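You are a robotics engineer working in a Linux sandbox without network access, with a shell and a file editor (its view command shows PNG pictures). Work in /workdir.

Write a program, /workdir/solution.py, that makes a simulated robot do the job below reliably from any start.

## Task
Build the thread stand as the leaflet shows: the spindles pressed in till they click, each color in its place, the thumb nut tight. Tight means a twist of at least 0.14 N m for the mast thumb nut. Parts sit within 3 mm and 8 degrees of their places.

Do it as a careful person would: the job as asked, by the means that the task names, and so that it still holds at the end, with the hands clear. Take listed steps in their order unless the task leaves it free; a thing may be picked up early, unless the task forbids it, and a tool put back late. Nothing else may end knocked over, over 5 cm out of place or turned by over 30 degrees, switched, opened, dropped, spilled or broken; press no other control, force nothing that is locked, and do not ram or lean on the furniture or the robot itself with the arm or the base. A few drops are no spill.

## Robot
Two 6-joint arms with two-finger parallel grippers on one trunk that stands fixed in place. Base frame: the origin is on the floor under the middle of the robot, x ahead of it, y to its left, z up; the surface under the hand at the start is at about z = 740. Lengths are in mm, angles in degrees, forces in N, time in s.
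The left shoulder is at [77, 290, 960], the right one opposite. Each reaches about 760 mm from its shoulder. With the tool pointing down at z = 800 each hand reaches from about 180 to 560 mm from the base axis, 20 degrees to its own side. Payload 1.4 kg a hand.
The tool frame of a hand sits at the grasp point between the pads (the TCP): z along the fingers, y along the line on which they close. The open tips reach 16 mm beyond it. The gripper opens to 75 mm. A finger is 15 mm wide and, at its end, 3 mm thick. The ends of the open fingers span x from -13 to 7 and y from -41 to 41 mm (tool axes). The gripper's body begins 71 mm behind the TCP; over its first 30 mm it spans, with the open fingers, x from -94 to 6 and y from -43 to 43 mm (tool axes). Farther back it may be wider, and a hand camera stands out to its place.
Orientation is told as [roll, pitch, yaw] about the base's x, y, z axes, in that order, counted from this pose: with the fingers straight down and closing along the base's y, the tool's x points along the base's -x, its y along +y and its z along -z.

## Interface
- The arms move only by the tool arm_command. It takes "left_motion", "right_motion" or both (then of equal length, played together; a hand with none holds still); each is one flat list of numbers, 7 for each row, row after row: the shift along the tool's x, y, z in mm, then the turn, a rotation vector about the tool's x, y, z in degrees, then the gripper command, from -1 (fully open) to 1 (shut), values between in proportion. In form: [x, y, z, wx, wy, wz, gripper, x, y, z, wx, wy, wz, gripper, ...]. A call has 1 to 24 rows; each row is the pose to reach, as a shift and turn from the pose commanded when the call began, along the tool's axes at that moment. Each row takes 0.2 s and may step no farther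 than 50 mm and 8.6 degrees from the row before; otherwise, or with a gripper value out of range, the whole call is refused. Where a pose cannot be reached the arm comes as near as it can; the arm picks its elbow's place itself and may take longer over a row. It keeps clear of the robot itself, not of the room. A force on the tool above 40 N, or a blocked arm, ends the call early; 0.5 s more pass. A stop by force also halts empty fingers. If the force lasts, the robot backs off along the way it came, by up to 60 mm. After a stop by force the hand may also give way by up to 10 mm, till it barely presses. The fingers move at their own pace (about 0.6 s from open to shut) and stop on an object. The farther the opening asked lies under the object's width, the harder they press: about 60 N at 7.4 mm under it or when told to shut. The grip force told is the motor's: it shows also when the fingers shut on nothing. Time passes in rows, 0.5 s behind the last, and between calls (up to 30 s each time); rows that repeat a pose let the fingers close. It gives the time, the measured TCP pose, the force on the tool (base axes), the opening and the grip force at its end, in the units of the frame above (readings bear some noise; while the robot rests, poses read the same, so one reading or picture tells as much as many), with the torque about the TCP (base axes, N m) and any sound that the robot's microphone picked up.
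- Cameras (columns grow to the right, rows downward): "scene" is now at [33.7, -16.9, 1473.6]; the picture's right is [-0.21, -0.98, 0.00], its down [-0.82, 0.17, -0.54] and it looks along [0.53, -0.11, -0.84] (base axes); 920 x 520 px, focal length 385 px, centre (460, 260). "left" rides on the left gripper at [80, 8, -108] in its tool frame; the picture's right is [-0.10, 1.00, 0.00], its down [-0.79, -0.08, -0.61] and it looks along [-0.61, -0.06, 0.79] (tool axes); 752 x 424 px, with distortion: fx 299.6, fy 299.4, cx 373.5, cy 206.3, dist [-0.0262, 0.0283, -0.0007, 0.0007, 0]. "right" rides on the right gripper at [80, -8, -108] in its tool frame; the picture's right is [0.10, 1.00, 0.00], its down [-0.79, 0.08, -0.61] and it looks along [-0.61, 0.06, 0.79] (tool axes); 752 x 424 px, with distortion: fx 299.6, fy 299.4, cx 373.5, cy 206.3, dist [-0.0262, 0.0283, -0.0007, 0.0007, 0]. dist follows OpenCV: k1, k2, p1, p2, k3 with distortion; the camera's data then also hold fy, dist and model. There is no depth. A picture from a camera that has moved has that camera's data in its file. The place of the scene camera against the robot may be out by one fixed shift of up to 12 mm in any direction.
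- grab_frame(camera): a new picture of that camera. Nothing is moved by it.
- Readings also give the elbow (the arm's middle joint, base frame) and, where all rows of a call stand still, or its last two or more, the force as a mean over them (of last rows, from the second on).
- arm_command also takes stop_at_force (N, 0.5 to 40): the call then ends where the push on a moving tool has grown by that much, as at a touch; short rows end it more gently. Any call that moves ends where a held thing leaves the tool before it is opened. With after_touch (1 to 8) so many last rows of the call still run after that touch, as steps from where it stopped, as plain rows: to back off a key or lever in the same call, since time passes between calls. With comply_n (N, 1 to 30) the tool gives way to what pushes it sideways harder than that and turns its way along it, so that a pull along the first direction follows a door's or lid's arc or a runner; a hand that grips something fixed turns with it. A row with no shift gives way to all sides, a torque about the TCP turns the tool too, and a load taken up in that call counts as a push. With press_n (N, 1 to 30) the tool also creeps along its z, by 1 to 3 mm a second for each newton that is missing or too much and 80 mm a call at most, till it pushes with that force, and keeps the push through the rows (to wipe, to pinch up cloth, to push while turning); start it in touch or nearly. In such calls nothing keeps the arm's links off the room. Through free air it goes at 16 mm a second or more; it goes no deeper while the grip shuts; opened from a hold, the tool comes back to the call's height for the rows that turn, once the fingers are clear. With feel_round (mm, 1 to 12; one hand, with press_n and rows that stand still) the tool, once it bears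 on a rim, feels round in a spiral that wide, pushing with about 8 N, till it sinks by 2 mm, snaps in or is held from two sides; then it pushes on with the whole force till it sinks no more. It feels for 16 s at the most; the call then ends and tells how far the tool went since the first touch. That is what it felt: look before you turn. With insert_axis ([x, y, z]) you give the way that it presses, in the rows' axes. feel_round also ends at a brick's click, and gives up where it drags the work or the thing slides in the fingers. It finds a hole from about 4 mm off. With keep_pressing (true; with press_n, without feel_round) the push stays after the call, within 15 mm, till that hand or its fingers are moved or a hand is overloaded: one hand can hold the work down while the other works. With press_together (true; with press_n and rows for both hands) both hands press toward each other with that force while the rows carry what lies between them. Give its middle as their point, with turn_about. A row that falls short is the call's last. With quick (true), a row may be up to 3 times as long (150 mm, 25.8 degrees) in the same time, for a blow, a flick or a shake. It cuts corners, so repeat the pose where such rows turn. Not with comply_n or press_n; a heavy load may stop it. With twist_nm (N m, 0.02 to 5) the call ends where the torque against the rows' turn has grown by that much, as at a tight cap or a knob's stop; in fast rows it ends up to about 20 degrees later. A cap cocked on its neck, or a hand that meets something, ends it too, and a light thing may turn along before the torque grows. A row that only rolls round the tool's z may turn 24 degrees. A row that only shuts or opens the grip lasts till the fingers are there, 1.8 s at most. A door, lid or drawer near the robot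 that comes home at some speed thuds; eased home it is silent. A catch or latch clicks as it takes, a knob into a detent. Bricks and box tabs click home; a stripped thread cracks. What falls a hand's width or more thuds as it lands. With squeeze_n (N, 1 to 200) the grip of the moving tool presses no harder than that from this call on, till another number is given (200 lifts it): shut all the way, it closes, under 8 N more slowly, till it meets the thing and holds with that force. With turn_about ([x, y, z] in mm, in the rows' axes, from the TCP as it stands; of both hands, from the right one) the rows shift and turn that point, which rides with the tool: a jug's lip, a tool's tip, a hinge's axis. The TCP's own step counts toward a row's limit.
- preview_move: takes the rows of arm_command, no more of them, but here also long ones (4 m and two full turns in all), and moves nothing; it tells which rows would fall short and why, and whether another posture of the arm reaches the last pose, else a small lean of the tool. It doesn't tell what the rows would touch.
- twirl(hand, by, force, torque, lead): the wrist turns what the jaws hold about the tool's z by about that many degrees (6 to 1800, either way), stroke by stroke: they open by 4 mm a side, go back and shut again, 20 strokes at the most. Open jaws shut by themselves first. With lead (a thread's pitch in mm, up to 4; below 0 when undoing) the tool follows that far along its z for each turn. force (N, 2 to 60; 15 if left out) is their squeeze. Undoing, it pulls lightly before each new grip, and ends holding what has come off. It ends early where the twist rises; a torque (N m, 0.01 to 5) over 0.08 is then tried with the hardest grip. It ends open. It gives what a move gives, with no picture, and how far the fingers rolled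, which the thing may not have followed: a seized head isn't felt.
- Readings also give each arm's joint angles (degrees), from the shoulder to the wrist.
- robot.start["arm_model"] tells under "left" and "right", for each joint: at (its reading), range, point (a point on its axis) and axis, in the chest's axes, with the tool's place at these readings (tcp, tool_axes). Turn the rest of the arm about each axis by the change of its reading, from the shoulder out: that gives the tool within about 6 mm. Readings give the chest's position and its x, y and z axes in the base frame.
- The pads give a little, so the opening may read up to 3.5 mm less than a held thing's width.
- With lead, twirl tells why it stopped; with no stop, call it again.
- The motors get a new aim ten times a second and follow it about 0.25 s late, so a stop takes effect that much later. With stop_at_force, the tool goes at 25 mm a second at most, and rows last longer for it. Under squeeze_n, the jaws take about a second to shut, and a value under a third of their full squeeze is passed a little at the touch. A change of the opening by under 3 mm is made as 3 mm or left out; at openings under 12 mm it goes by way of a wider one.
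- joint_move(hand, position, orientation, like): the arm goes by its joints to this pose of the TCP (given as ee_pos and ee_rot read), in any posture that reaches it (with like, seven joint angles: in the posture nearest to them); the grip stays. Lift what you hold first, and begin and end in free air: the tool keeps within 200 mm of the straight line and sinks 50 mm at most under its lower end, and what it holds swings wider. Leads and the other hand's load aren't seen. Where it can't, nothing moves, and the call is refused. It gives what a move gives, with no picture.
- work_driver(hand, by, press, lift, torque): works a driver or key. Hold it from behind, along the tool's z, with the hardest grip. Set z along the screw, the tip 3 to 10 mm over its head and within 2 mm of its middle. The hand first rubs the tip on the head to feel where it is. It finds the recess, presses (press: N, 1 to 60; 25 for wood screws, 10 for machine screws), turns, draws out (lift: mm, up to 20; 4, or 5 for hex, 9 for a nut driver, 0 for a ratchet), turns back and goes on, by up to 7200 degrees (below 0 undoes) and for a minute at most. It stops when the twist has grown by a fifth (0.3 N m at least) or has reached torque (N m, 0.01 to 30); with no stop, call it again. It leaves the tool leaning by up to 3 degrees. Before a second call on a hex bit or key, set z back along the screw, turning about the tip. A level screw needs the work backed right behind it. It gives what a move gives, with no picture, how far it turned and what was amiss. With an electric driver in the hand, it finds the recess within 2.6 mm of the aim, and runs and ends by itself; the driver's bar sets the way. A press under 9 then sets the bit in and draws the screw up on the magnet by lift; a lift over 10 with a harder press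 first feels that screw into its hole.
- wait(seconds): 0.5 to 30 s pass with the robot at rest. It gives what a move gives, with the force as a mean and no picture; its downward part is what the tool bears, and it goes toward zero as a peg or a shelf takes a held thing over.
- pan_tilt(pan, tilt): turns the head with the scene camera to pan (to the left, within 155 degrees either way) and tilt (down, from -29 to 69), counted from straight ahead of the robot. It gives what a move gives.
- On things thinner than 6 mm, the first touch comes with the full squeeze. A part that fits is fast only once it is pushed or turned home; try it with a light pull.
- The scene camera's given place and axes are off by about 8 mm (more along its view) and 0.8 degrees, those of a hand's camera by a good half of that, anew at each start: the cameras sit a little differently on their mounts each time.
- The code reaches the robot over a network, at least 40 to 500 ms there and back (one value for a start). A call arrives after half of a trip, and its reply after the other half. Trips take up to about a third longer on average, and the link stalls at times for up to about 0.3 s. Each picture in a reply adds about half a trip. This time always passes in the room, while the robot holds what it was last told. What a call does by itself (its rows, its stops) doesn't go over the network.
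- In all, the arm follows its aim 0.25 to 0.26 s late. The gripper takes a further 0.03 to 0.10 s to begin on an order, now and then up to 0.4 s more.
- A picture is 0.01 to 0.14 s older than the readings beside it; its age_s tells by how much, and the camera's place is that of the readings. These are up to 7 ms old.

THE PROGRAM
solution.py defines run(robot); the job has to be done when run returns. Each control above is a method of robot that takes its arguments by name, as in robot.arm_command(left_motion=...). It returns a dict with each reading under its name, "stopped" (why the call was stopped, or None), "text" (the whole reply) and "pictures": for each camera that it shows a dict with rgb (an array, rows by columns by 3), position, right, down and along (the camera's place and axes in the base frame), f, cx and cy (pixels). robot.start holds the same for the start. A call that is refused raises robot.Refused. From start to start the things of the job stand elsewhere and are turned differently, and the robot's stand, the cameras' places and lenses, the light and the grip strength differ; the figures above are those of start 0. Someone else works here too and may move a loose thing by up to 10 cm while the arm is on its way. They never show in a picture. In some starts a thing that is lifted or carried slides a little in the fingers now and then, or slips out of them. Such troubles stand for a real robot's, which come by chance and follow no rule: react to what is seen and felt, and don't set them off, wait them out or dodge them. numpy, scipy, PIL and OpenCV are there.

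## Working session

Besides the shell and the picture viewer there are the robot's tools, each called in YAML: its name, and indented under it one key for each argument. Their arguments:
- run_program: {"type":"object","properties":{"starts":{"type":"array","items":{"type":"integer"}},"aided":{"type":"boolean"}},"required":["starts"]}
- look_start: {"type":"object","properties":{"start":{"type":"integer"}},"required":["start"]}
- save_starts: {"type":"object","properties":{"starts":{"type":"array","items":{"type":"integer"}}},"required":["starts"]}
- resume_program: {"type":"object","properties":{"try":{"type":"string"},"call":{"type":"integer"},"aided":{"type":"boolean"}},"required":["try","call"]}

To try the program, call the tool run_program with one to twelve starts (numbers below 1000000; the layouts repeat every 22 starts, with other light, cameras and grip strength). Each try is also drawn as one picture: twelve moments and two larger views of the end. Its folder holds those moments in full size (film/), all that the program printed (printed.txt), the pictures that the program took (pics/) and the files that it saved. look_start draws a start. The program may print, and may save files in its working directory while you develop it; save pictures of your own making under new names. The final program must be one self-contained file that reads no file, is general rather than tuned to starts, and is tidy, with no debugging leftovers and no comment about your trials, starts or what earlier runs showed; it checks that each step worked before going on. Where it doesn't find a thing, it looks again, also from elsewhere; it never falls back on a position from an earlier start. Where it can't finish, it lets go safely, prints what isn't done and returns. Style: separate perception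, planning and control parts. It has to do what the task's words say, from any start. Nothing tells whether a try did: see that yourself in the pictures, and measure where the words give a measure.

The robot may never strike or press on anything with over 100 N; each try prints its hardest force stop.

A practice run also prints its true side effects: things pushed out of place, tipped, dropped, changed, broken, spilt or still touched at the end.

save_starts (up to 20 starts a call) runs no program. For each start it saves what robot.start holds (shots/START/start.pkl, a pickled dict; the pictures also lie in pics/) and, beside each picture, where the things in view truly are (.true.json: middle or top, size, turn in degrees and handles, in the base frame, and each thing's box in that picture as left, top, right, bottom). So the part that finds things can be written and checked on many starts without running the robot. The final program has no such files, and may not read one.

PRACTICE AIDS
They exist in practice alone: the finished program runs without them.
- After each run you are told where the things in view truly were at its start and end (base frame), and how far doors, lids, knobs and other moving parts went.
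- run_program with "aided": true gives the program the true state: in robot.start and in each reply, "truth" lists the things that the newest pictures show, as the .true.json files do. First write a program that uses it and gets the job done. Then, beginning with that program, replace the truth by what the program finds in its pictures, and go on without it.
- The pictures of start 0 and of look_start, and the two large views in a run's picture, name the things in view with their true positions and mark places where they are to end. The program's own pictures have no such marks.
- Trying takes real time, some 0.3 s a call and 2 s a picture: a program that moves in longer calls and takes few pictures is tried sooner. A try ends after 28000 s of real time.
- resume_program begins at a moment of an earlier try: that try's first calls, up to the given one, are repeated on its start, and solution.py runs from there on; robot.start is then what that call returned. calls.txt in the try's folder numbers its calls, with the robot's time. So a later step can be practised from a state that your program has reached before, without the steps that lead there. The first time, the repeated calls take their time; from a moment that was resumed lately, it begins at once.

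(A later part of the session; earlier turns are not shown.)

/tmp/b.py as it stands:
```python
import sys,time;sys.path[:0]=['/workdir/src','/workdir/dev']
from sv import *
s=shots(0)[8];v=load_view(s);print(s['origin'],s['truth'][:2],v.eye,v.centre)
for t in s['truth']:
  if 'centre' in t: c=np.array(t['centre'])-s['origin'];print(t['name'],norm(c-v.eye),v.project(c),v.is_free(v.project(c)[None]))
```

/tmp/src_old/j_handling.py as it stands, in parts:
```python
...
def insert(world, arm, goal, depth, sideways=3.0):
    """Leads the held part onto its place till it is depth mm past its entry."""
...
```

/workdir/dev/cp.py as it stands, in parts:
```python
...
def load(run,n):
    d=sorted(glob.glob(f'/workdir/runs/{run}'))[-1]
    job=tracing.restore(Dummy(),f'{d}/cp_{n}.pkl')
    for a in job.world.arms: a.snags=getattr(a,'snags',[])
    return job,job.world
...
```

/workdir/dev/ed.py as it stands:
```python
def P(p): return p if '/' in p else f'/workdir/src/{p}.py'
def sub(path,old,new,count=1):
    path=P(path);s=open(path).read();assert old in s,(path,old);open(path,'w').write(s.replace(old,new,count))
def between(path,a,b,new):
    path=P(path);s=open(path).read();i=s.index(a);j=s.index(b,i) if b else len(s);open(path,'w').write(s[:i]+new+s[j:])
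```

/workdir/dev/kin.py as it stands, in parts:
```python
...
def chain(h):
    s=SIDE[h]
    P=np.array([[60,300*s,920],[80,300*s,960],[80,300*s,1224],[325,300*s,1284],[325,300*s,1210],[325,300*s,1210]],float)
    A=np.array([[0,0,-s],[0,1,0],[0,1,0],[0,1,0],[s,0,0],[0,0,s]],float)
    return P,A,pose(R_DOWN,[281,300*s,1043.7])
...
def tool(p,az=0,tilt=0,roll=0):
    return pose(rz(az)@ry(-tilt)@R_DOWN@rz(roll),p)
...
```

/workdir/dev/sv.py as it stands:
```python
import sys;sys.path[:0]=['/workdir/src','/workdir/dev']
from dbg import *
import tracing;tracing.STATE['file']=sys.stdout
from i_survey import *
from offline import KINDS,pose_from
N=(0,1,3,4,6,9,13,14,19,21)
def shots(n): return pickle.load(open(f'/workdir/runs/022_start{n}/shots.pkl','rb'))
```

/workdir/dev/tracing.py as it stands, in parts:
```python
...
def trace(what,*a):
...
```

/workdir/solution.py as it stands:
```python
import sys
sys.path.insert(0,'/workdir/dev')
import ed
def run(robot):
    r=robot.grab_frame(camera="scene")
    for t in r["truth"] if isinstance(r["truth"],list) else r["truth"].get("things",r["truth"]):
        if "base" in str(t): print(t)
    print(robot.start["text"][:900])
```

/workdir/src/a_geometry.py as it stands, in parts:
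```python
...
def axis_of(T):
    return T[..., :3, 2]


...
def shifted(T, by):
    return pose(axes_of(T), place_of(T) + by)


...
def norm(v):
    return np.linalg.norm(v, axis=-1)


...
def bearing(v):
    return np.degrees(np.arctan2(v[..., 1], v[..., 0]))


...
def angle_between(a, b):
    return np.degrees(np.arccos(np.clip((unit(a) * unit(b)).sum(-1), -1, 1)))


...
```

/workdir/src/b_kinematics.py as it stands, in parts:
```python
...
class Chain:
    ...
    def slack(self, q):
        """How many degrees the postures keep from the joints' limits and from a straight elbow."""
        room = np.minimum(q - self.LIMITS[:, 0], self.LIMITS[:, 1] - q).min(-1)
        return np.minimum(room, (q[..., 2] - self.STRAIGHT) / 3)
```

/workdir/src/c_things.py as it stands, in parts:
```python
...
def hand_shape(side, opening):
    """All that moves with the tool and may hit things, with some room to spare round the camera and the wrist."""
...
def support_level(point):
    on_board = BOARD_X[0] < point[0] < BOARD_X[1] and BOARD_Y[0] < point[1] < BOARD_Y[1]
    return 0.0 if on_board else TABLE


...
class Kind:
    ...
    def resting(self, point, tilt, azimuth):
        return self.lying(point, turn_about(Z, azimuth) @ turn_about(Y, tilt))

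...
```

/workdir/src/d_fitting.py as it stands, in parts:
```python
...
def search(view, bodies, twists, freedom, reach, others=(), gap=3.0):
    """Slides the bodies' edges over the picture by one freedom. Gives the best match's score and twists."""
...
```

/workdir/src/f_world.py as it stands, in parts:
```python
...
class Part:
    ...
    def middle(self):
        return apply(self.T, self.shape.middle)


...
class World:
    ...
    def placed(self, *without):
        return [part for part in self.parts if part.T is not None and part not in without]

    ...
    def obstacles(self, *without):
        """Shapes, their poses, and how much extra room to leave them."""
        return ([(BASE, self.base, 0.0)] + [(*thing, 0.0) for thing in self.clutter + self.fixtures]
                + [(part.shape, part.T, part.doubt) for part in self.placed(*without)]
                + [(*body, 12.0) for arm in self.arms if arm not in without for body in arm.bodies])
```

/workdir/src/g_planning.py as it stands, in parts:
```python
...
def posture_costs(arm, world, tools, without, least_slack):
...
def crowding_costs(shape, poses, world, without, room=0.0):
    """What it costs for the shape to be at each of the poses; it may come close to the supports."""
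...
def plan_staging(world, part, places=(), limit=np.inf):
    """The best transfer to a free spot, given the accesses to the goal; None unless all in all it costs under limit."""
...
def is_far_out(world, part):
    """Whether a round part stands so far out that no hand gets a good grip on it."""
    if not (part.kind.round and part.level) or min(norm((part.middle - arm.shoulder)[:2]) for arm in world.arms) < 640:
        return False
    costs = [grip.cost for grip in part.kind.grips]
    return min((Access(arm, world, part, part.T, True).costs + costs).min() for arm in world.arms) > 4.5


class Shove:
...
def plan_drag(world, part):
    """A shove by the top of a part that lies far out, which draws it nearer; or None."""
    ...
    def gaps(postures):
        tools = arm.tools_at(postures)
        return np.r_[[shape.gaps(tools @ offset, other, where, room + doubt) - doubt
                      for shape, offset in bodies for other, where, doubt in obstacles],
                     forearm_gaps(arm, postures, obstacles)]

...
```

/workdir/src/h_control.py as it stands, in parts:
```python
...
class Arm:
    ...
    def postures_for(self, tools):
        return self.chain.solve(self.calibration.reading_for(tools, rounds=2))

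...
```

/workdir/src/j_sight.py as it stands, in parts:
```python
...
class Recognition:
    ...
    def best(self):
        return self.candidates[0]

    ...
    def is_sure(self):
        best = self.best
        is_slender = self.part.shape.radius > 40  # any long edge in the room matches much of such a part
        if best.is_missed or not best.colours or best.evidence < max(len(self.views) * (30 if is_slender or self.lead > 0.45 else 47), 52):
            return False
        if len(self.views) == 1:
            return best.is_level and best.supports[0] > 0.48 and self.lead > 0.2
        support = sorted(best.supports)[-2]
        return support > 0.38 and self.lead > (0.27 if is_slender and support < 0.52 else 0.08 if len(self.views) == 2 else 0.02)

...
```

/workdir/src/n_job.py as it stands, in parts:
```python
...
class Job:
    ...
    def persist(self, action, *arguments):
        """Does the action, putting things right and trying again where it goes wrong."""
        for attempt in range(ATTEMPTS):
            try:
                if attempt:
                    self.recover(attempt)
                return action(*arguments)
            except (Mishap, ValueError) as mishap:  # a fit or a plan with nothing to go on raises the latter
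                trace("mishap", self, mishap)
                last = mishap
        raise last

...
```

```bash
cd /workdir && cat src/g_planning.py
```

```text
import copy
from itertools import product
import numpy as np
from scipy.sparse.csgraph import dijkstra
from a_geometry import *
from c_things import *
from f_world import *

# ======================================================================== planning

BACK_OFF = 50.0
LIFT = 30.0
REGRIP_COST = 7.0
PINCH_OPENING = 24.0


def backed(tools, distance):
    """The tools drawn back and upward from what lies between their fingers."""
    closing = tools[..., :3, 1]
    upward = unit(Z - closing[..., 2:] * closing)
    return shifted(tools, distance * unit(upward - axis_of(tools)))


def cheapest(plans):
    """Of pairs of a cost and a plan, the plan that costs least; None if none can be done."""
    cost, plan = min(plans, key=lambda pair: pair[0], default=(np.inf, None))
    return plan if np.isfinite(cost) else None


def opening_for(kind, grip):
    return float(min(2 * round(grip.span / 2 + kind.play), FULL_OPENING))


def forearm_gaps(arm, postures, obstacles):
    joints = apply(arm.calibration.robot_base, arm.chain.forward(postures)[1])
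    points = np.concatenate([np.linspace(joints[:, 2], joints[:, 3], 8), joints[None, :, 4]])
    return np.array([shape.distance(apply(inverse(T), points)).min(0) - FOREARM_RADIUS for shape, T, _ in obstacles])


def posture_costs(arm, world, tools, without, least_slack):
    q = arm.postures_for(tools)
    slack = arm.chain.slack(q)
    cost = (np.maximum(14 - slack, 0) / 7) ** 2 + ((q[:, 4] - 90) / 45) ** 2 + (q[:, 5] / 100) ** 2 + (q[:, 0] / 50) ** 4
    cost += sum(8 * np.exp(-(norm(q - snag) / 30) ** 2) for snag in arm.snags)
    cost[slack < least_slack] = np.inf
    free = np.isfinite(cost)
    if free.any():
        cost[free] += np.where(forearm_gaps(arm, q[free], world.obstacles(arm, *without)).min(0) > 5, 0, np.inf)
    return cost


def crowding_costs(shape, poses, world, without, room=0.0):
    """What it costs for the shape to be at each of the poses; it may come close to the supports."""
    cost = np.zeros(len(poses))
    for other, where, doubt in [(*support, None) for support in world.supports()] + world.obstacles(*without):
        free = np.isfinite(cost)
        gaps = shape.gaps(poses[free], other, where, room + (1.0 if doubt is None else 10 + doubt)) - room
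        if doubt is None:
            cost[free] += np.where(gaps > 0.2, 0, np.inf)
        else:
            cost[free] += np.where(gaps > 1 + doubt / 4, (np.maximum(10 + doubt - gaps, 0) / 7) ** 2, np.inf)
    return cost


def holding_costs(arm, world, part, T, tools, openings, rise, least_slack):
    """What it costs for the arm to be at each tool pose by the part at T, to raise it, and to back off from it."""
    without = [part, *world.arms]
    stations = [tools, backed(tools, BACK_OFF), shifted(tools, rise * Z), backed(tools, 20), shifted(tools, rise / 2 * Z)]
    cost = np.zeros(len(tools))
    for station in stations[:3]:
        free = np.isfinite(cost)
        if free.any():
            cost[free] = np.maximum(cost[free], posture_costs(arm, world, station[free], without, least_slack))
    for opening in np.unique(openings):
        hand = hand_shape(arm.side, opening)
        chosen = np.flatnonzero(np.isfinite(cost) & (openings == opening))
        crowding = np.zeros(len(chosen))
        for i, station in enumerate(stations):
            free = np.isfinite(crowding)
            poses = station[chosen[free]]
            here = crowding_costs(hand, poses, world, without)
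            if i in (0, 1, 3) and part is not arm.held:
                here[hand.gaps(poses, part.shape, T, 1.0) < 0.2] = np.inf
            crowding[free] = np.maximum(crowding[free], here)
        cost[chosen] += crowding
        free = chosen[np.isfinite(crowding)]
        for support in world.supports()[1:]:  # a finger that passes close by an edge may land on it
            cost[free] += 2 * (4 - hand.gaps(shifted(tools[free], 4 * Z), *support, 4.0))
    return cost


class Access:
    """For each of a part's grips, what it costs an arm to take the part at T, or to leave it there, and the tool's pose."""

    def __init__(self, arm, world, part, T, taking, wanted=True, rise=LIFT, least_slack=1.5):
        kind = part.kind
        tools = T @ kind.turns @ np.array([grip.closing if taking else grip.holding for grip in kind.grips])[:, None]
        openings = np.broadcast_to([[opening_for(kind, grip)] for grip in kind.grips], tools.shape[:2])
        outward = unit((place_of(T) - arm.shoulder) * (1, 1, 0))
        tried = (axis_of(tools)[..., 2] < 0.2) & (tools[..., :3, 0] @ unit(outward + Z) < 0.3) & np.c_[wanted]
        costs = np.full(tried.shape, np.inf)
        costs[tried] = holding_costs(arm, world, part, T, tools[tried], openings[tried], rise, least_slack)
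        if taking and kind is SPINDLE:
            turned = np.isfinite(costs) & np.c_[[grip.cant != 0 for grip in kind.grips]]
            gripped = (tools @ inverse(np.array([grip.holding for grip in kind.grips]))[:, None])[turned]
            costs[turned] += crowding_costs(part.shape, shifted(gripped, 5 * Z), world, [part, *world.arms])
        self.arm, self.T, self.costs = arm, T, costs.min(1)
        self.usable = np.isfinite(self.costs)
        self.tools = tools[np.arange(len(tools)), costs.argmin(1)]


class Transfer:
    """Picking a part up and putting it down, with one arm and one grip."""

    def __init__(self, part, pick, place, final):
        costs = pick.costs + place.costs + [grip.cost + 3 * part.shunned.count(grip) for grip in part.kind.grips]
        best = costs.argmin()
        self.arm, self.grip, self.cost, self.final = pick.arm, part.kind.grips[best], costs[best], final
        self.tool_on_part, self.goal = inverse(pick.T) @ pick.tools[best], place.T


def free_spots(world, part, arm):
    """Places on a level support, handy for the arm, that have room for the part and the hand."""
    xs, ys = grid(range(300, 521, 20), range(-400, 401, 20))
    points = apply(arm.calibration.robot_base, np.c_[xs, ys, 0 * xs])
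    points[:, 2] = [support_level(point) for point in points]
    room = np.abs(BOARD_PLAN.distance(points)) + 25
    for shape, T, doubt in [(BEARERS, np.eye(4), 0), (RACK, np.eye(4), 0), *world.obstacles(part, *world.arms)]:
        room = np.minimum(room, shape.distance(apply(inverse(T), points + 12 * Z)) - doubt)
    reach = norm((points - arm.shoulder)[:, :2])
    costs = (np.maximum(part.shape.radius + 70 - room, 0) / 15) ** 2 + ((reach - 400) / 50) ** 2
    costs += norm(points - part.middle) / 200
    spots = []
    for point in points[np.argsort(costs)]:
        if len(spots) < 3 and all(norm(point - spot) > 110 for spot in spots):
            spots.append(point)
    return spots


def plan_staging(world, part, places=(), limit=np.inf):
    """The best transfer to a free spot, given the accesses to the goal; None unless all in all it costs under limit."""
    kind, best = part.kind, None
    handy = np.array([grip.cost < 1 for grip in kind.grips])
    picks = [Access(arm, world, part, part.T, True) for arm in world.arms]
    for tilt, last_tilt in kind.rests.items():
        azimuths = [0] if tilt == 0 and kind.round else range(0, 360, 30)
        for pick in (pick for pick in picks if pick.usable.any()):
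            for spot in free_spots(world, part, pick.arm)[:3 if len(azimuths) == 1 else 2]:
                for azimuth in azimuths:
                    rest, lying = kind.resting(spot, tilt, azimuth), kind.resting(spot, last_tilt, azimuth)
                    first = Transfer(part, pick, Access(pick.arm, world, part, rest, False, pick.usable), False)
                    if first.cost + REGRIP_COST >= limit:
                        continue
                    again = [Access(arm, world, part, lying, True, kind.sound) for arm in world.arms]
                    onward = [Transfer(part, *pair, True).cost for pair in zip(again, places)]
                    onward += [3 * REGRIP_COST + access.costs[handy].min() for access in again] + [9 * REGRIP_COST]
                    if first.cost + REGRIP_COST + min(onward) < limit:
                        best, limit = first, first.cost + REGRIP_COST + min(onward)
        if best and limit < 9 * REGRIP_COST:
            break
    return best


def plan_transfer(world, part, goal, rise):
    """The first transfer on the cheapest way to bring the part to its goal, or None."""
    places = [Access(arm, world, part, goal, False, part.kind.sound, rise, 4.0) for arm in world.arms]
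    direct = min((Transfer(part, Access(place.arm, world, part, part.T, True, place.usable), place, True)
                  for place in places), key=lambda transfer: transfer.cost)
    is_good = direct.cost < (1.5 if part.kind.round else 4) * REGRIP_COST
    staging = None if is_good else plan_staging(world, part, places, direct.cost)
    return staging or (direct if np.isfinite(direct.cost) else None)


def stays_handy(world, part, stand):
    """Whether a hand could still take the part well with all of the stand (shapes and poses) built."""
    later = copy.copy(world)
    later.fixtures = world.fixtures + stand
    later.parts = [other for other in world.parts if other.kind is part.kind]
    return any(Access(arm, later, part, part.T, True, part.kind.sound).costs.min() < 4 for arm in world.arms)


def plan_placing(arm, world, goal, rise):
    """The best of the goal's like poses for the part as it now lies in the hand, or None."""
    part = arm.held
    goals = goal @ part.kind.turns
    openings = np.full(len(goals), arm.release_opening)
    costs = holding_costs(arm, world, part, goal, goals @ inverse(arm.in_hand), openings, rise, 1.5)
    return goals[costs.argmin()] if np.isfinite(costs.min()) else None


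def plan_parting(arm, world, is_urgent):
    """A pose at a free spot in which the arm can leave what it holds: at rest or, if need be, low over it; or None."""
    part, azimuths = arm.held, range(0, 360, 30)
    spots = free_spots(world, part, arm)
    goals = [part.kind.resting(spot, tilt, azimuth) for tilt in part.kind.rests for spot in spots
             for azimuth in azimuths[:1 if part.kind.round and not tilt else None]]
    goals += [part.kind.lying(spot + height * Z, turn_about(Z, azimuth) @ axes_of(part.T))
              for height in (0, 10, 25) for spot in spots for azimuth in azimuths if is_urgent]
    return next((goal for goal in goals if plan_placing(arm, world, goal, LIFT) is not None), None)


def is_far_out(world, part):
    """Whether a round part stands so far out that no hand gets a good grip on it."""
    if not (part.kind.round and part.level) or min(norm((part.middle - arm.shoulder)[:2]) for arm in world.arms) < 640:
        return False
    costs = [grip.cost for grip in part.kind.grips]
    return min((Access(arm, world, part, part.T, True).costs + costs).min() for arm in world.arms) > 4.5


class Shove:
    """Moving a part without a grip: the arm's shut fingertips go from tip along the way, bearing down with load N."""

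    def __init__(self, arm, world, part, tip, way, load, tilts):
        without = [part, *world.arms]
        azimuths, tilts, leans = grid(bearing(part.middle - arm.shoulder) + steps(30, 10), tilts, steps(45, 15))
        tools = pose(turn_about(Z, azimuths) @ turn_about(X, leans) @ turn_about(-Y, tilts) @ DOWN, tip) @ at(*-FINGERTIP)
        costs = (leans / 25) ** 2 + np.where(gripper_shape(0).gaps(tools, part.shape, part.T, 2.0) > (-3 if load else 1), 0, np.inf)
        for shift, opening in ((0 * way, 0), (way, 0), (way / 2, 0), (LIFT * Z, PINCH_OPENING), (way + LIFT * Z, PINCH_OPENING)):
            free = np.isfinite(costs)
            if free.any():
                hand, station = hand_shape(arm.side, opening), shifted(tools[free], shift)
                costs[free] += posture_costs(arm, world, station, without, 1.5) + crowding_costs(hand, station, world, without) / 2
        self.arm, self.tool, self.way, self.load, self.cost = arm, tools[costs.argmin()], way, load, 0.6 * costs.min()


def plan_drag(world, part):
    """A shove by the top of a part that lies far out, which draws it nearer; or None."""
    top = (*part.middle[:2], apply(part.T, part.shape.samples)[:, 2].max())
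    plans = []
    for arm in world.arms:
        angles, lengths = grid(bearing(arm.shoulder - part.middle) + steps(70, 10), range(15, 61, 5))
        ways = lengths[:, None] * heading(angles)
        gains = norm((part.middle - arm.shoulder)[:2]) - norm((part.middle + ways - arm.shoulder)[:, :2])
        for share in (0.5, 1.1):
            gains -= crowding_costs(part.shape, shifted(part.T, share * ways + Z), world, [part, *world.arms])
        gains[[support_level(part.middle + 1.3 * way) != support_level(part.middle) for way in ways]] = -np.inf
        if gains.max() > 6:
            drag = Shove(arm, world, part, top, ways[gains.argmax()], 2.0, range(45, 80, 2))
            plans.append((drag.cost - gains.max() / 4, drag))
    return cheapest(plans)


def handiness(world, part, points):
    """For each place where the part's middle might be, the room round it, less some for being far from the arms."""
    things = [(RACK, np.eye(4), 0), *world.obstacles(part, *world.arms)]
    room = sum(np.min([shape.distance(apply(inverse(T), points + height * Z)) for shape, T, _ in things], 0).clip(0, enough)
               for height, enough in ((0, 40), (60, 90)))
    reach = np.min([norm((points - arm.shoulder)[..., :2]) for arm in world.arms], 0)
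    return room - ((reach - 400) / 25) ** 2


def plan_push(world, part):
    """A shove against the side of a part that is hemmed in, which brings it more into the open; or None."""
    angles, lengths = grid(bearing(axis_of(part.T)) + np.arange(0, 360, 20), (25, 50, 85, 130))
    ways, body = lengths[:, None] * heading(angles), apply(part.T, part.shape.samples) - part.middle
    gains = handiness(world, part, part.middle + ways) - handiness(world, part, part.middle[None])
    for shape, T, *_ in world.supports() + world.obstacles(part, *world.arms):
        for share in np.linspace(0.125, 1, 8):
            gains[part.shape.gaps(shifted(part.T, share * ways + 3 * Z), shape, T, 1.0) < -1.5] = -np.inf
    plans = []
    for gain, way in sorted(zip(gains, ways), key=lambda pair: -pair[0]):
        if gain > 3 and sum(np.isfinite(cost) for cost, _ in plans) < 4:
            extent = -(body[np.abs(np.cross(body, unit(way))[:, 2]) < 9] @ unit(way)).min()
            for arm, run_up, height in product(world.arms, (7, 16), (-3, 1)):
                tip = part.middle - (extent + run_up) * unit(way) + height * Z
                push = Shove(arm, world, part, tip, way + run_up * unit(way), 0.0, range(0, 66, 8))
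                plans.append((push.cost - gain / 8 + height / 2, push))
    return cheapest(plans)


def plan_strokes(world, nut):
    """An arm, and the grip and the turns about the nut's axis with which it can best turn the nut clockwise."""
    plans, without = [], [nut, *world.arms]
    for arm in world.arms:
        angles = bearing(place_of(nut.T) - arm.shoulder) + steps(90, 3)[::-1]
        for tilt in (45, 50, 55, 60, 65, 70):
            grip = Grip(over_tips(4.5, 7, tilt), 28, 7, tilt)
            tools = pose(turn_about(Z, angles), place_of(nut.T)) @ grip.holding
            costs = posture_costs(arm, world, tools, without, 7.0)
            costs += crowding_costs(hand_shape(arm.side, opening_for(NUT, grip)), tools, world, without)
            free = np.flatnonzero(np.isfinite(costs))
            run = max(np.split(free, np.flatnonzero(np.diff(free) > 1) + 1), key=len)
            while len(run) > 38:
                run = run[1:] if costs[run[0]] > costs[run[-1]] else run[:-1]
            if len(run) > 8:
                plans.append((tilt / 5 - len(run), (arm, grip, angles[run[0]], angles[run[-1]])))
    return cheapest(plans)


def plan_pinch(world, bar, goal):
    """An arm and a tool pose at which its fingers shut on one of the bar's outer wires, with the bar at goal; or None."""
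    grips = [Grip((-48, y, 4), 2.5, 8, tilt, lean, cost=tilt_cost(tilt, 55) + (lean / 20) ** 2)
             for y in (-75, 75) for tilt in range(30, 71, 10) for lean in (-15, 0, 15)]
    tools = goal @ np.array([grip.holding for grip in grips])
    openings = np.full(len(tools), PINCH_OPENING)
    return cheapest([(cost + grip.cost, (arm, tool)) for arm in world.arms
                     for grip, tool, cost in zip(grips, tools, holding_costs(arm, world, bar, goal, tools, openings, 0.0, 3.0))])


def plan_lookout(arm, world, target, subjects=(), sights=(), elevation=55.0, distance=200.0):
    """Tool poses from which the camera sees the target well, from other sides than sights; each after its cost."""
    azimuths, tilts, dips, distances = grid(bearing(target - arm.shoulder) + steps(75, 15), range(0, 76, 15), (12, 24),
                                            (180, 225, 290, 360))
    tools = tool_pose(np.zeros(3), azimuths, tilts)
    cameras = tools @ arm.mount
    lines = (axes_of(cameras) @ turn_about(X, dips))[..., 2]
    eyes = target - distances[:, None] * lines
    tools = shifted(tools, eyes - place_of(cameras))
    costs = posture_costs(arm, world, tools, (), 4.0) + np.abs(distances - distance) / 50
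    costs += ((90 - angle_between(lines, -Z) - elevation) / 25) ** 2
    for sight in sights:
        costs += (np.maximum(np.abs(angle_between(lines, sight) - 90) - 35, 0) / 12) ** 2
    for probe in target + 8 * np.r_[np.eye(3), -np.eye(3)[:2]]:
        hidden = [shape.hides(apply(inverse(T), probe), apply(inverse(T), eyes))
                  for shape, T in world.occluders(*subjects) + world.grippers(arm)]
        costs += 1.5 * np.any(hidden, 0)
    free = np.isfinite(costs)
    costs[free] += crowding_costs(arm.shape, tools[free], world, [arm], room=12.0)
    return [(costs[i], arm, tools[i]) for i in np.flatnonzero(np.isfinite(costs))]


def plan_route(arm, world, goal):
    """Postures that lead the arm, and what it holds, to the goal posture clear of everything; or None."""
    routes = (route_with_room(arm, world, goal, *room) for room in ((20, 50, 0.2), (14, 15, 0.12), (7, 5, 0.05)))
    return next((route for route in routes if route), None)


def route_with_room(arm, world, goal, room, headroom, slope):
    """A route that keeps room mm from things and headroom more over the supports; from its ends it gains that by the slope."""
    start = arm.posture
    bodies = [(arm.shape, np.eye(4))] + ([(arm.held.shape, arm.in_hand)] if arm.held else [])
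    obstacles = [(*support, headroom) for support in world.supports()[:2]] + world.obstacles(arm, arm.held)
    snags = [snag for snag in arm.snags if min(norm(snag - start), norm(snag - goal)) > 15]

    def gaps(postures):
        tools = arm.tools_at(postures)
        return np.r_[[shape.gaps(tools @ offset, other, where, room + doubt) - doubt
                      for shape, offset in bodies for other, where, doubt in obstacles],
                     forearm_gaps(arm, postures, obstacles)]

    end_gaps, end_tools = gaps(np.array([start, goal])), arm.tools_at(np.array([start, goal]))

    def is_clear(postures):
        apart = np.maximum(norm(place_of(arm.tools_at(postures))[:, None] - place_of(end_tools)) - 15, 0)
        needed = np.minimum((end_gaps[:, None] - 1.5 + slope * apart).min(-1), room - 0.1)
        return np.all([*(gaps(postures) >= needed), *(norm(postures - snag) > 12 for snag in snags)], 0)

    def is_open(a, b):
        return is_clear(np.linspace(a, b, int(np.abs(b - a).max() / 2) + 3)).all()

    if is_open(start, goal):
        return [start, goal]
    ends = [shifted(T, up * Z + back * way) for T in end_tools for way in (unit((arm.shoulder - place_of(T)) * (1, 1, 0)), -axis_of(T))
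            for up, back in ((50, 0), (90, 30), (150, 80), (25, 60), (90, 140), (220, 140))]
    random = np.random.default_rng(room)
    scattered = np.linspace(start, goal, 40) + random.normal(size=(40, 6)) * (12, 18, 18, 20, 15, 25) - (0, 15, 0, 0, 0, 0)
    nodes = np.unique(np.r_[arm.postures_for(np.array(ends)), scattered], axis=0)
    nodes = nodes[arm.chain.slack(nodes) > 1]
    nodes = np.r_[[start, goal], nodes[is_clear(nodes)]]
    lengths = norm((nodes[:, None] - nodes) * (1, 1, 0.8, 0.5, 0.5, 0.3)) + 8
    checked = set()
    for _ in range(120):
        distances, before = dijkstra(lengths, directed=False, indices=1, return_predecessors=True)
        if not np.isfinite(distances[0]):
            break
        route = [0]
        while route[-1] != 1:
            route.append(before[route[-1]])
        blocked = next((leg for leg in zip(route, route[1:]) if leg not in checked and not is_open(*nodes[list(leg)])), None)
        if blocked is None:
            return list(nodes[route])
        checked.update(zip(route, route[1:route.index(blocked[1])]))
        lengths[blocked] = lengths[blocked[::-1]] = 0
    return None
```

```bash
cd /workdir && export OMP_NUM_THREADS=1 OPENBLAS_NUM_THREADS=1 && cat dev/cp.py && cat > /tmp/t.py <<'EOF'
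import sys
sys.path[:0]=['/workdir/dev','/workdir/src']
from cp import *
from n_job import *
job=load('041_start87',53)
job=job[0] if isinstance(job,tuple) else job
world=job.world
part=min(world.parts,key=lambda p:norm(p.middle-np.array([244,-63,3])))
plan=plan_drag(world,part)
hand=hand_shape(plan.arm.side,0)
print(plan.way,plan.cost,angle_between(axis_of(plan.tool),-Z))
for dz in (0,-5,-11.6):
    print(dz,[round(float(hand.gaps(shifted(plan.tool,s*plan.way+dz*Z+np.array([-3.4,2.3,0])*(dz<-6))[None],BASE,world.base)[0]),1) for s in (0,.5,1)])
EOF
python3 /tmp/t.py
```

```text
"load a checkpoint offline"
import sys,glob,types
sys.path[:0]=['/workdir/src','/workdir/dev']
from n_job import *
import tracing,n_job
tracing.STATE['file']=sys.stdout
class Dummy:
    Refused=Exception;start={}
def load(run,n):
    d=sorted(glob.glob(f'/workdir/runs/{run}'))[-1]
    job=tracing.restore(Dummy(),f'{d}/cp_{n}.pkl')
    for a in job.world.arms: a.snags=getattr(a,'snags',[])
    return job,job.world
def names(world,*without):
    return ['table','board','bearers','base']+['clutter']*len(world.clutter)+['trunk','beyond']+[p.name for p in world.placed(*without)]+[a.name+x for a in world.arms if a not in without for x in(' hand',' forearm')]
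def show_gaps(arm,world,q):
    obs=[(*s,0.) for s in world.supports()]+world.obstacles(arm,arm.held);T=arm.tools_at(q[None]);fg=forearm_gaps(arm,q[None],obs)[:,0]
    print(q.round(),'slack %.0f'%arm.chain.slack(q),place_of(T[0]).round(),[(n,round(float(arm.shape.gaps(T,o,w,40.)[0])),round(float(f)),d) for n,(o,w,d),f in zip(names(world,arm,arm.held),obs,fg) if min(arm.shape.gaps(T,o,w,40.)[0],f)<20+d])
def why(arm,world,part,T,tool,opening,rise):
    hand=hand_shape(arm.side,opening);wo=[part,*world.arms];obs=[(*s,0) for s in world.supports()]+world.obstacles(*wo)
    for n,st in (('at',tool),('back',backed(tool,50)),('up',shifted(tool,rise*Z)),('back20',backed(tool,20))):
        q=arm.postures_for(st[None]);print(n,q[0].round(),'slack %.1f'%arm.chain.slack(q)[0],'self %.1f'%hand.gaps(st[None],part.shape,T,9.)[0],'fore %.0f'%forearm_gaps(arm,q,obs).min(),[(k,round(float(g),1)) for k,(o,w,d) in zip(names(world,*wo),obs) if (g:=hand.gaps(st[None],o,w,9.)[0])<9])
[-35.88 -48.09  -0.  ] 1.4483670001784412 58.2589618820205
0 [17.9, 1.2, 4.2]
-5 [17.3, 1.2, 3.8]
-11.6 [13.8, -2.3, 2.4]
```

```bash
cd /workdir && export OMP_NUM_THREADS=1 OPENBLAS_NUM_THREADS=1 && cp -r src /tmp/src_041 && python3 - <<'EOF'
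import sys
sys.path.insert(0,'dev')
from ed import *
sub('g_planning','''        for shift, opening in ((0 * way, 0), (way, 0), (way / 2, 0), (LIFT * Z, PINCH_OPENING), (way + LIFT * Z, PINCH_OPENING)):
            free = np.isfinite(costs)
            if free.any():
                hand, station = hand_shape(arm.side, opening), shifted(tools[free], shift)
                costs[free] += posture_costs(arm, world, station, without, 1.5) + crowding_costs(hand, station, world, without) / 2
''','''        crowding = np.zeros(len(tools))
        for share, rise in ((0, 0), (1, 0), (0.5, 0), (0, LIFT), (1, LIFT), (0.25, 0), (0.75, 0)):
            free = np.isfinite(costs + crowding)
            if free.any():
                hand, station = hand_shape(arm.side, PINCH_OPENING if rise else 0), shifted(tools[free], share * way + rise * Z)
                costs[free] += 0.7 * posture_costs(arm, world, station, without, 1.5)
                crowding[free] = np.maximum(crowding[free], crowding_costs(hand, station, world, without))
        costs += 1.5 * crowding + np.minimum(crowding, 2) ** 2
''')
EOF
python3 /tmp/t.py; grep -l DRAG runs/04*/log.txt runs/03[5-9]*/log.txt 2>/dev/null | head -20; cat dev/lg.sh
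```

```text
[-35.88 -48.09  -0.  ] 1.4980256868164334 56.97482754913795
0 [25.0, 25.0, 21.3]
-5 [25.0, 22.4, 19.4]
-11.6 [25.0, 18.6, 13.3]
runs/040_start10/log.txt
runs/040_start8/log.txt
runs/041_start80/log.txt
runs/041_start87/log.txt
runs/041_start88/log.txt
runs/041_start94/log.txt
runs/036_start68/log.txt
runs/037_start15/log.txt
runs/039_start1/log.txt
#!/bin/bash
# lg.sh [run-glob] [grep -v pattern]
d=$(ls -d /workdir/runs/${1:-*} | tail -1); sed 's/  */ /g; s/\[ /[/g; s/ \]/]/g' $d/log.txt | grep -v "${2:-zzzz}" | cut -c1-${3:-200}
```

```bash
cd /workdir && export OMP_NUM_THREADS=1 OPENBLAS_NUM_THREADS=1 && grep -H DRAG runs/041*/log.txt runs/040*/log.txt runs/039*/log.txt runs/036*/log.txt runs/037*/log.txt| sed 's/  */ /g' | cut -c1-150; cat > /tmp/t2.py <<'EOF'
import sys,re,glob
sys.path[:0]=['/workdir/dev','/workdir/src']
from cp import *
for run in ('041_start80','041_start87','041_start88','041_start94','040_start10','040_start8','039_start1'):
    cps=sorted(int(re.search(r'cp_(\d+)',f).group(1)) for f in glob.glob(f'/workdir/runs/{run}/cp_*.pkl'))
    job,world=load(run,cps[0])
    for part in world.placed():
        if is_far_out(world,part):
            plan=plan_drag(world,part)
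            if not plan: print(run,part.name,'none');continue
            hand=hand_shape(plan.arm.side,0)
            g=min(hand.gaps(shifted(plan.tool,s*plan.way)[None],o,w)[0] for s in (0,.25,.5,.75,1) for o,w,d in world.obstacles(part,*world.arms))
            print(run,part.name,part.middle.round(),plan.arm.name,plan.way.round(),'cost %.1f tilt %.0f az %.0f lean %.0f gap %.1f slack %.0f'%(plan.cost,angle_between(axis_of(plan.tool),-Z),bearing(axis_of(plan.tool)),np.degrees(np.arcsin(plan.tool[2,1])),g,plan.arm.chain.slack(plan.arm.postures_for(plan.tool))))
EOF
python3 /tmp/t2.py; cp src/g_planning.py /tmp/g_new.py; cp /tmp/src_041/g_planning.py src/; echo OLD; python3 /tmp/t2.py; cp /tmp/g_new.py src/g_planning.py
```

```text
runs/041_start80/log.txt:#106 DRAG cone holder [211. 173. 3.] right az31 tilt64 lean-30 [ -2. -60. -0.]
runs/041_start80/log.txt:#125 DRAG cone holder [209. 111. 3.] left az-27 tilt60 lean30 [-4. 60. 0.]
runs/041_start80/log.txt:#141 DRAG cone holder [206. 165. 3.] right az31 tilt64 lean-30 [ -2. -50. -0.]
runs/041_start87/log.txt:#58 DRAG cone holder [244. -63. 3.] right az13 tilt58 lean15 [-36. -48. -0.]
runs/041_start88/log.txt:#49 DRAG cone holder [226. 168. 3.] left az-9 tilt60 lean-30 [-19. 52. 0.]
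runs/041_start94/log.txt:#56 DRAG cone holder [227. 100. 3.] left az-22 tilt60 lean15 [-19. 35. 0.]
runs/040_start10/log.txt:#105 DRAG mast [222. -29. 3.] right az16 tilt55 lean-30 [-49. 89. 0.]
runs/040_start10/log.txt:#138 DRAG mast [238. 13. 2.] right az25 tilt62 lean45 [-13. 65. 0.]
runs/040_start10/log.txt:#158 DRAG mast [224. 55. 2.] left az-27 tilt55 lean30 [-58. -83. 0.]
runs/040_start10/log.txt:#203 DRAG mast [237. 23. 5.] right az26 tilt62 lean45 [-6. 41. 0.]
runs/040_start10/log.txt:#277 DRAG mast [211. 66. 4.] left az-27 tilt55 lean30 [-60. -81. 0.]
runs/040_start10/log.txt:#304 DRAG mast [230. -19. 2.] right az31 tilt57 lean45 [-34. 95. 0.]
runs/040_start10/log.txt:#327 DRAG mast [191. 52. 6.] left az-29 tilt55 lean30 [-62. 68. 0.]
runs/040_start8/log.txt:#125 DRAG mast [ 88. 188. 5.] left az-24 tilt16 lean0 [37. 17. 0.]
runs/040_start8/log.txt:#139 DRAG mast [ 95. 197. 5.] left az-23 tilt16 lean0 [23. 22. 0.]
runs/039_start1/log.txt:#218 DRAG spindle [47. 99. 15.] left az-24 tilt48 lean0 [ 51. 137. 0.]
runs/039_start1/log.txt:#242 DRAG spindle [110. 119. 6.] left az-40 tilt48 lean0 [-24. 135. 0.]
runs/039_start1/log.txt:#266 DRAG spindle [111. 124. 6.] left az-39 tilt48 lean0 [-55. 85. 0.]
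runs/036_start68/log.txt:#357 DRAG cone holder [268. -15. 3.] left az-44 tilt58 lean15 [-55. 24. 0.]
runs/037_start15/log.txt:#582 DRAG spindle [241. 422. -4.] left az-0 tilt53 lean0 [-60. 0. 0.]
041_start87 cone holder [244. -63.   3.] right [-36. -48.  -0.] cost 1.5 tilt 57 az 11 lean -30 gap 10.7 slack 10
041_start88 cone holder [226. 168.   3.] left [-19.  52.   0.] cost 2.0 tilt 60 az -9 lean -30 gap 9.1 slack 9
041_start94 cone holder [227. 100.   3.] left [-19.  35.   0.] cost 1.3 tilt 59 az -21 lean 0 gap 22.1 slack 7
OLD
041_start87 cone holder [244. -63.   3.] right [-36. -48.  -0.] cost 1.4 tilt 58 az 13 lean 15 gap -1.9 slack 11
041_start88 cone holder [226. 168.   3.] left [-19.  52.   0.] cost 2.1 tilt 60 az -9 lean -30 gap 9.1 slack 9
041_start94 cone holder [227. 100.   3.] left [-19.  35.   0.] cost 1.4 tilt 60 az -22 lean 15 gap 7.8 slack 8
```

```bash
cd /workdir && dev/lg.sh "041_start80" "look" 190 | awk -F'[# ]' '$2>80 && $2<200' | head -60
```

```text
#81 set_down thumb nut err[-0.4 3.2 7.5] tilt 0.5/0
#83 base 0.7664411234517612 [0.11 0.48 0. 0. 0. -0.14]
#83 moved? thumb nut
#85 recognise thumb nut [22] sup [0.7] lvl True lead 0.25 ev 75 SURE [-157. -278. -3.] err[0.4 0.6 0.6] tilt 0.0/0
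#85 PLAN cone holder [196. 179. 11.] left final=False cost 5.3 az-31 tilt55 lean4 hold az0 tilt77 lean0 to [-44. 469. -1.]
#90 fit cone holder [23] 0.65/169 [-0.7 0.8 -0.2 0.6 1.5 -0.3] err[1.3 0.8 -0.6] tilt 27.5/26 base [0.2 0.1 0.]
#92 fit cone holder [24] 0.53/70 [-0.1 0.5 -0.1 -2.8 -3.5 1.4] err[1.2 1.3 -0.7] tilt 24.1/26 base [0.2 0.1 0.]
#97 closed cone holder w 0.0 g 9.8 off [1.9 -0.5 1.5 -0. -0.4 0.1]
#99 MISHAP the fingers missed the cone holder @ take < move_aside
#102 base 0.7753556212252226 [0.19 0.44 -0. 0. -0. -0.16]
#103 base 0.7613112395923062 [0.1 0.46 -0. 0. -0. -0.16]
#103 moved? cone holder
#106 recognise cone holder [25] sup [0.64] lvl True lead 0.67 ev 88 SURE [211. 173. 3.] err[1.1 0.6 0.2] tilt 0.0/0
#106 DRAG cone holder [211. 173. 3.] right az31 tilt64 lean-30 [-2. -60. -0.]
#113 fit cone holder [26] 0.71/180 [-0.1 0.7 0.1 0.1 0. -0.] err[1. 1.3 0.3] tilt 0.1/0 base [0.2 0.1 0.]
#120 slid off[-0.7 4.4 -3.3 0.1 0.2 0.6] push[-3.8 -2.4 0.1] F[1.7 0.9 0.9] w0.0
#125 recognise cone holder [27] sup [0.63] lvl True lead 0.75 ev 107 SURE [209. 111. 3.] err[1.6 -0. 0.2] tilt 0.1/0
#125 DRAG cone holder [209. 111. 3.] left az-27 tilt60 lean30 [-4. 60. 0.]
#132 fit cone holder [28] 0.72/190 [-0.4 1.6 0.1 -0.1 -0. 0.] err[1.2 1.6 0.3] tilt 0.1/0 base [0.2 0.1 0.]
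#137 slid off[0.4 -7.4 -2.1 -0.2 -0.5 -0.7] push[-4. 1.9 0.3] F[0.5 -0.2 0.7] w0.0
#141 recognise cone holder [29] sup [0.58] lvl True lead 0.76 ev 90 SURE [206. 165. 3.] err[1.6 2. 0.2] tilt 0.1/0
#141 DRAG cone holder [206. 165. 3.] right az31 tilt64 lean-30 [-2. -50. -0.]
#148 fit cone holder [30] 0.70/178 [-0.1 1.2 0. 0.1 -0. 0.] err[1.4 3.2 0.3] tilt 0.2/0 base [0.2 0.1 0.]
#154 slid off[-2.5 11.4 0.6 0.9 -0.4 0.9] push[-4.6 -2.9 0.2] F[-0.7 0.2 2.9] w0.2
#159 recognise cone holder [31] sup [0.61] lvl True lead 0.78 ev 98 SURE [205. 122. 3.] err[1.7 0.6 0.2] tilt 0.2/0
#159 PLAN cone holder [205. 122. 3.] right final=False cost 8.1 az27 tilt55 lean-18 hold az0 tilt53 lean0 to [-158. 106. -11.]
#162 fit cone holder [32] 0.73/139 [0. 4.6 0.3 0. -0.1 -0.] err[1.8 5.2 0.5] tilt 0.3/0 base [0.2 0.1 0.]
#164 fit cone holder [33] 0.65/136 [0.6 -3.3 -0.2 0. -0. 0.] err[2.3 1.9 0.3] tilt 0.3/0 base [0.2 0.1 0.]
#172 closed cone holder w 18.5 g 16.3 off [0.6 0. 2.3 0.1 0. -0.1]
#177 fit cone holder [34] 0.64/144 [1.8 2.5 4.1 1.5 1.3 -0.3] err[0.5 -2. 1.6] tilt 1.7/2 base [0.2 0. 0.]
#182 set_down cone holder err[0.2 -3.6 1.2] tilt 0.8/0
#185 base 0.7632202323892344 [0.09 0.48 0. 0. 0. -0.13]
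#185 moved? cone holder
#188 recognise cone holder [35] sup [0.67] lvl True lead 0.74 ev 109 SURE [-155. 110. 3.] err[0.9 -0.4 0.2] tilt 0.1/0
#188 PLAN bobbin [-129. -71. -5.] right final=True cost 0.0 az20 tilt25 lean-0 hold az0 tilt25 lean0 to [39. -80. 22.]
#194 fit bobbin [36] 0.62/138 [0.1 -0.2 0.1 0. -0. 0.] err[0.5 0.6 -0.] tilt 0.1/0 base [0.2 0. 0.]
#196 fit bobbin [37] 0.61/156 [0. -0. 0.1 0. -0. 0.] err[0.5 0.6 0.1] tilt 0.1/0 base [0.2 0. 0.]
```

```bash
cd /workdir && export OMP_NUM_THREADS=1 OPENBLAS_NUM_THREADS=1 && python3 - <<'EOF'
import sys
sys.path.insert(0,'dev')
from ed import *
sub('g_planning','''def is_far_out(world, part):
    """Whether a round part stands so far out that no hand gets a good grip on it."""
    if not (part.kind.round and part.level) or min(norm((part.middle - arm.shoulder)[:2]) for arm in world.arms) < 640:
''','''def reach_to(world, points):
    """How far out from the nearer shoulder the points are."""
    return np.min([norm((points - arm.shoulder)[..., :2]) for arm in world.arms], 0)


def is_far_out(world, part):
    """Whether a round part stands so far out that no hand gets a good grip on it."""
    if not (part.kind.round and part.level) or reach_to(world, part.middle) < 640:
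''')
sub('g_planning','''        gains = norm((part.middle - arm.shoulder)[:2]) - norm((part.middle + ways - arm.shoulder)[:, :2])
''','''        gains = reach_to(world, part.middle) - norm((part.middle + ways - arm.shoulder)[:, :2])
''')
sub('g_planning','''    reach = np.min([norm((points - arm.shoulder)[..., :2]) for arm in world.arms], 0)
    return room - ((reach - 400) / 25) ** 2
''','''    return room - ((reach_to(world, points) - 400) / 25) ** 2
''')
EOF
python3 /tmp/t2.py; ls runs/041_start80/cp*; cat > /tmp/t3.py <<'EOF'
import sys,re,glob
sys.path[:0]=['/workdir/dev','/workdir/src']
from cp import *
job,world=load('041_start80',99)
part=min(world.placed(),key=lambda p:norm(p.middle-np.array([211,173,3])))
part.level=True;part.doubt=2
for x,y in ((211,173),(209,111),(206,165),(205,122),(209,220),(209,60)):
    part.T=part.kind.resting((x,y,support_level(np.array([x,y,0.]))),0,0)
    far=is_far_out(world,part);plan=far and plan_drag(world,part)
    print(part.middle.round(),round(reach_to(world,part.middle)),far,plan and (plan.arm.name,plan.way.round(),round(plan.cost,1)))
    tr=plan_staging(world,part);print('   ',tr and (tr.arm.name,round(tr.cost,1)))
EOF
python3 /tmp/t3.py
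```

```text
041_start87 cone holder [244. -63.   3.] right [-36. -48.  -0.] cost 1.5 tilt 57 az 11 lean -30 gap 10.7 slack 10
041_start88 cone holder [226. 168.   3.] left [-19.  52.   0.] cost 2.0 tilt 60 az -9 lean -30 gap 9.1 slack 9
041_start94 cone holder [227. 100.   3.] left [-19.  35.   0.] cost 1.3 tilt 59 az -21 lean 0 gap 22.1 slack 7
runs/041_start80/cp_221.pkl
runs/041_start80/cp_285.pkl
runs/041_start80/cp_337.pkl
runs/041_start80/cp_375.pkl
runs/041_start80/cp_423.pkl
runs/041_start80/cp_462.pkl
runs/041_start80/cp_508.pkl
runs/041_start80/cp_55.pkl
runs/041_start80/cp_554.pkl
runs/041_start80/cp_591.pkl
runs/041_start80/cp_631.pkl
runs/041_start80/cp_668.pkl
runs/041_start80/cp_720.pkl
runs/041_start80/cp_758.pkl
runs/041_start80/cp_825.pkl
runs/041_start80/cp_99.pkl
[211. 173.   3.] 696 True ('left', array([-6., 40.,  0.]), np.float64(0.4))
    ('left', np.float64(6.6))
[209. 111.   3.] 706 True ('right', array([ -4., -40.,  -0.]), np.float64(0.6))
    ('right', np.float64(6.9))
[206. 165.   3.] 694 True ('left', array([ 2., 60.,  0.]), np.float64(0.7))
    ('left', np.float64(6.2))
[205. 122.   3.] 707 True ('right', array([  5., -60.,  -0.]), np.float64(0.5))
    ('right', np.float64(7.4))
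[209. 220.   3.] 679 False False
    ('left', np.float64(1.3))
[209.  60.   3.] 687 False False
    ('right', np.float64(1.9))
```

```bash
cd /workdir && python3 - <<'EOF'
import sys
sys.path.insert(0,'dev')
from ed import *
sub('n_job','''                trace("mishap", self, mishap)
''','''                trace("mishap", self, mishap)
                print(f"Trouble: {mishap}.")
''')
sub('j_sight','''        if best.is_missed or not best.colours or best.evidence < max(len(self.views) * (30 if is_slender or self.lead > 0.45 else 47), 52):
            return False
''','''        needed = max(len(self.views) * (30 if is_slender or self.lead > 0.45 else 47), 52)
        if best.is_missed or not best.colours or best.evidence < needed:
            return False
''')
EOF
python3 dev/build.py /tmp/b.py; awk 'length>124 {print FILENAME":"FNR": "$0}' src/*.py | grep -v "trace("
```

```text
unused: []
3025 lines; longest 135
src/c_things.py:91: TRUNK = (Shape().block((-200, 60), (-50, 50), (700, 1400)).block((-200, 180), (-420, 420), (856, 897))  # in the robot's frame
src/c_things.py:200:     + [Grip(10 * Z, 28, depth, tilt, cost=4, makeshift=True) for tilt in ALL_TILTS for depth in (6, 12.5)] + scoops(10, 32, 11),
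src/c_things.py:210:     + [Grip(height * Z, 21, depth, tilt, cant=cant, span=21 + abs(cant) / 4, cost=(cant / 25) ** 2 + depth / 2, makeshift=True)
src/c_things.py:211:        for tilt in range(20, 90, 3) for cant in (-40, -30, -18, 0, 18, 30, 40) for height, depth in ((21, 9), (25, 11), (26, 13))]
src/c_things.py:253:                   *((kind.shape, seat @ at(0, 0, z)) for seat in SPINDLE_SEATS for kind, z in ((SPINDLE, 0), (CONE, COLLAR + FLANGE)))]
src/d_fitting.py:230:         self.values = np.linalg.pinv(basis, 1e-6) @ np.concatenate([twists.get(each, np.zeros(6)) for each in self.freedoms])
src/d_fitting.py:239:         candidates = [edge_candidates(each.view, each.pixels, each.normals, int(2.5 * blur + 1.5)) for each in self.outlines]
src/g_planning.py:222:         costs = (leans / 25) ** 2 + np.where(gripper_shape(0).gaps(tools, part.shape, part.T, 2.0) > (-3 if load else 1), 0, np.inf)
src/g_planning.py:227:                 hand, station = hand_shape(arm.side, PINCH_OPENING if rise else 0), shifted(tools[free], share * way + rise * Z)
src/g_planning.py:304:                      for grip, tool, cost in zip(grips, tools, holding_costs(arm, world, bar, goal, tools, openings, 0.0, 3.0))])
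src/g_planning.py:336:     """A route that keeps room mm from things and headroom more over the supports; from its ends it gains that by the slope."""
src/g_planning.py:360:     ends = [shifted(T, up * Z + back * way) for T in end_tools for way in (unit((arm.shoulder - place_of(T)) * (1, 1, 0)), -axis_of(T))
src/g_planning.py:376:         blocked = next((leg for leg in zip(route, route[1:]) if leg not in checked and not is_open(*nodes[list(leg)])), None)
src/h_control.py:89:         self.held, self.in_hand, self.as_gripped, self.held_width, self.has_slid = part, in_hand, in_hand, self.opening, False
src/i_survey.py:62:     nearer = [(shape, where) for shape, where in others if norm(apply(where, shape.middle) - view.eye) < norm(place_of(T) - view.eye)]
src/i_survey.py:108:         self.points = np.stack(np.meshgrid(np.arange(*xs, self.STEP), np.arange(*ys, self.STEP), level, indexing="ij"), -1)[:, :, 0]
src/i_survey.py:167:         evidence = np.float32(self.novelty * np.maximum(likeness(part, self.rgb, self.ground), self.least_likeness) * weights)
src/i_survey.py:172:             inside, outside = (cv2.filter2D(evidence, -1, kernel) / (cv2.filter2D(weights, -1, kernel) + 0.25 * kernel.sum())
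src/i_survey.py:189:             cv2.fillConvexPoly(kernel, cv2.convexHull(np.int32(np.rint(apply(T, corners)[:, 1::-1] / self.STEP + reach))), 1)
src/i_survey.py:228:             start = search(view, bodies, {freedom: np.r_[np.zeros(5), angle]}, freedom, 25 * view.scale(freedom.pivot), others)[1]
src/i_survey.py:244:         thirds = [tint(flat.rgb[(np.abs(along - 0.27) < 0.23) & (np.abs(across - middle) < 0.11)]) for middle in (0.17, 0.5, 0.83)]
src/j_sight.py:66:         skews = [{self.parts[bar].freedoms[0]: np.r_[0, 0, 0, 0, 0, angle]} for bar in self.world.bars for angle in (-4, -2, 2, 4)]
src/j_sight.py:125:             if not self.find(self.part, [(self._body(T, (4, 1, 4), (2 * wobble, 5, 2 * wobble)), np.zeros(6)) for T in poses], 10, 5):
src/j_sight.py:146:             scored = [search(view, [self.body], {**self.twists, slide: self.twists[slide] + each}, self.hands[self.arm], reach, others)
src/j_sight.py:177:             groups += [(False, [kind.resting(low, flat + slope, azimuth) for azimuth in turns]) for slope in (-25, -10, 10, 25)]
src/j_sight.py:185:             groups.append((True, [kind.resting(ground, max(kind.rests), azimuth) for azimuth in range(half, half + 180, 8)]))
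src/j_sight.py:201:         solids = [(BASE, world.base), *world.clutter, *((other.shape, other.T) for other in world.placed(part) if other.doubt <= 2)]
src/j_sight.py:226:         self.candidates = sorted((Candidate(world, part, self.views, *start) for start in starts), key=lambda each: -each.evidence)
src/j_sight.py:251:         return support > 0.38 and self.lead > (0.27 if is_slender and support < 0.52 else 0.08 if len(self.views) == 2 else 0.02)
src/j_sight.py:270:     found = sighting.find(part, [(lying_body(part.shape, part.T, part.level, part.doubt + 1, 2), np.zeros(6))], part.doubt + 8)
src/j_sight.py:295:     return norm(miss[:2]) < 3 and norm(miss[3:5]) < 7 and (abs(miss[2]) < 2 or at_home.support() > fit.support(loose) - 0.06)
src/k_handling.py:50:     """Rocks the fingers on a bar that they hold by its corners, pressing it on its support, till it lies flat on the pads."""
src/l_finding.py:54:     for x, y, elevation, distance in ((0, 0, 60, 290), (0, 60, 40, 225), (30, 130, 70, 225), (0, 0, 45, 360), (0, 40, 70, 290)):
src/l_finding.py:86:     """Rough poses at which a lost part may lie: by what is new to the head's camera, by all it shows, then by the hands'."""
src/l_finding.py:92:     targets = np.array([(0, 0, 0), (140, 0, 0), (-170, 0, 0), *zip(*grid((-120, 120), (-200, 200), 0)), (-40, 380, 0), (-40, -380, 0)])
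src/m_fitting_in.py:17:             is_moved = post_lookout(world, [helper], foot, subjects=[part, place.host], sights=tried, elevation=35.0, distance=180.0)
src/m_fitting_in.py:227:         """Brings the open fingers round the nut halfway through a stroke, where the arm has most room, and turns them back."""
src/m_fitting_in.py:274:         """Turns the nut home, then on in short strokes till it stands fast against well over the twist that is asked for."""
src/n_job.py:42:         loose = [*(Part(CONE, colour=colour) for colour in colours), Part(NUT), *(Part(HOLDER) for _ in range(3)), Part(BOBBIN)]
src/n_job.py:87:             candidates = [part for part in self.world.parts if part.kind is kind and part.colour == colour and not part.place]
src/n_job.py:89:             self.awkward = [other for other in self.awkward if other is not part and not self.persist(self.move_aside, other)]
```

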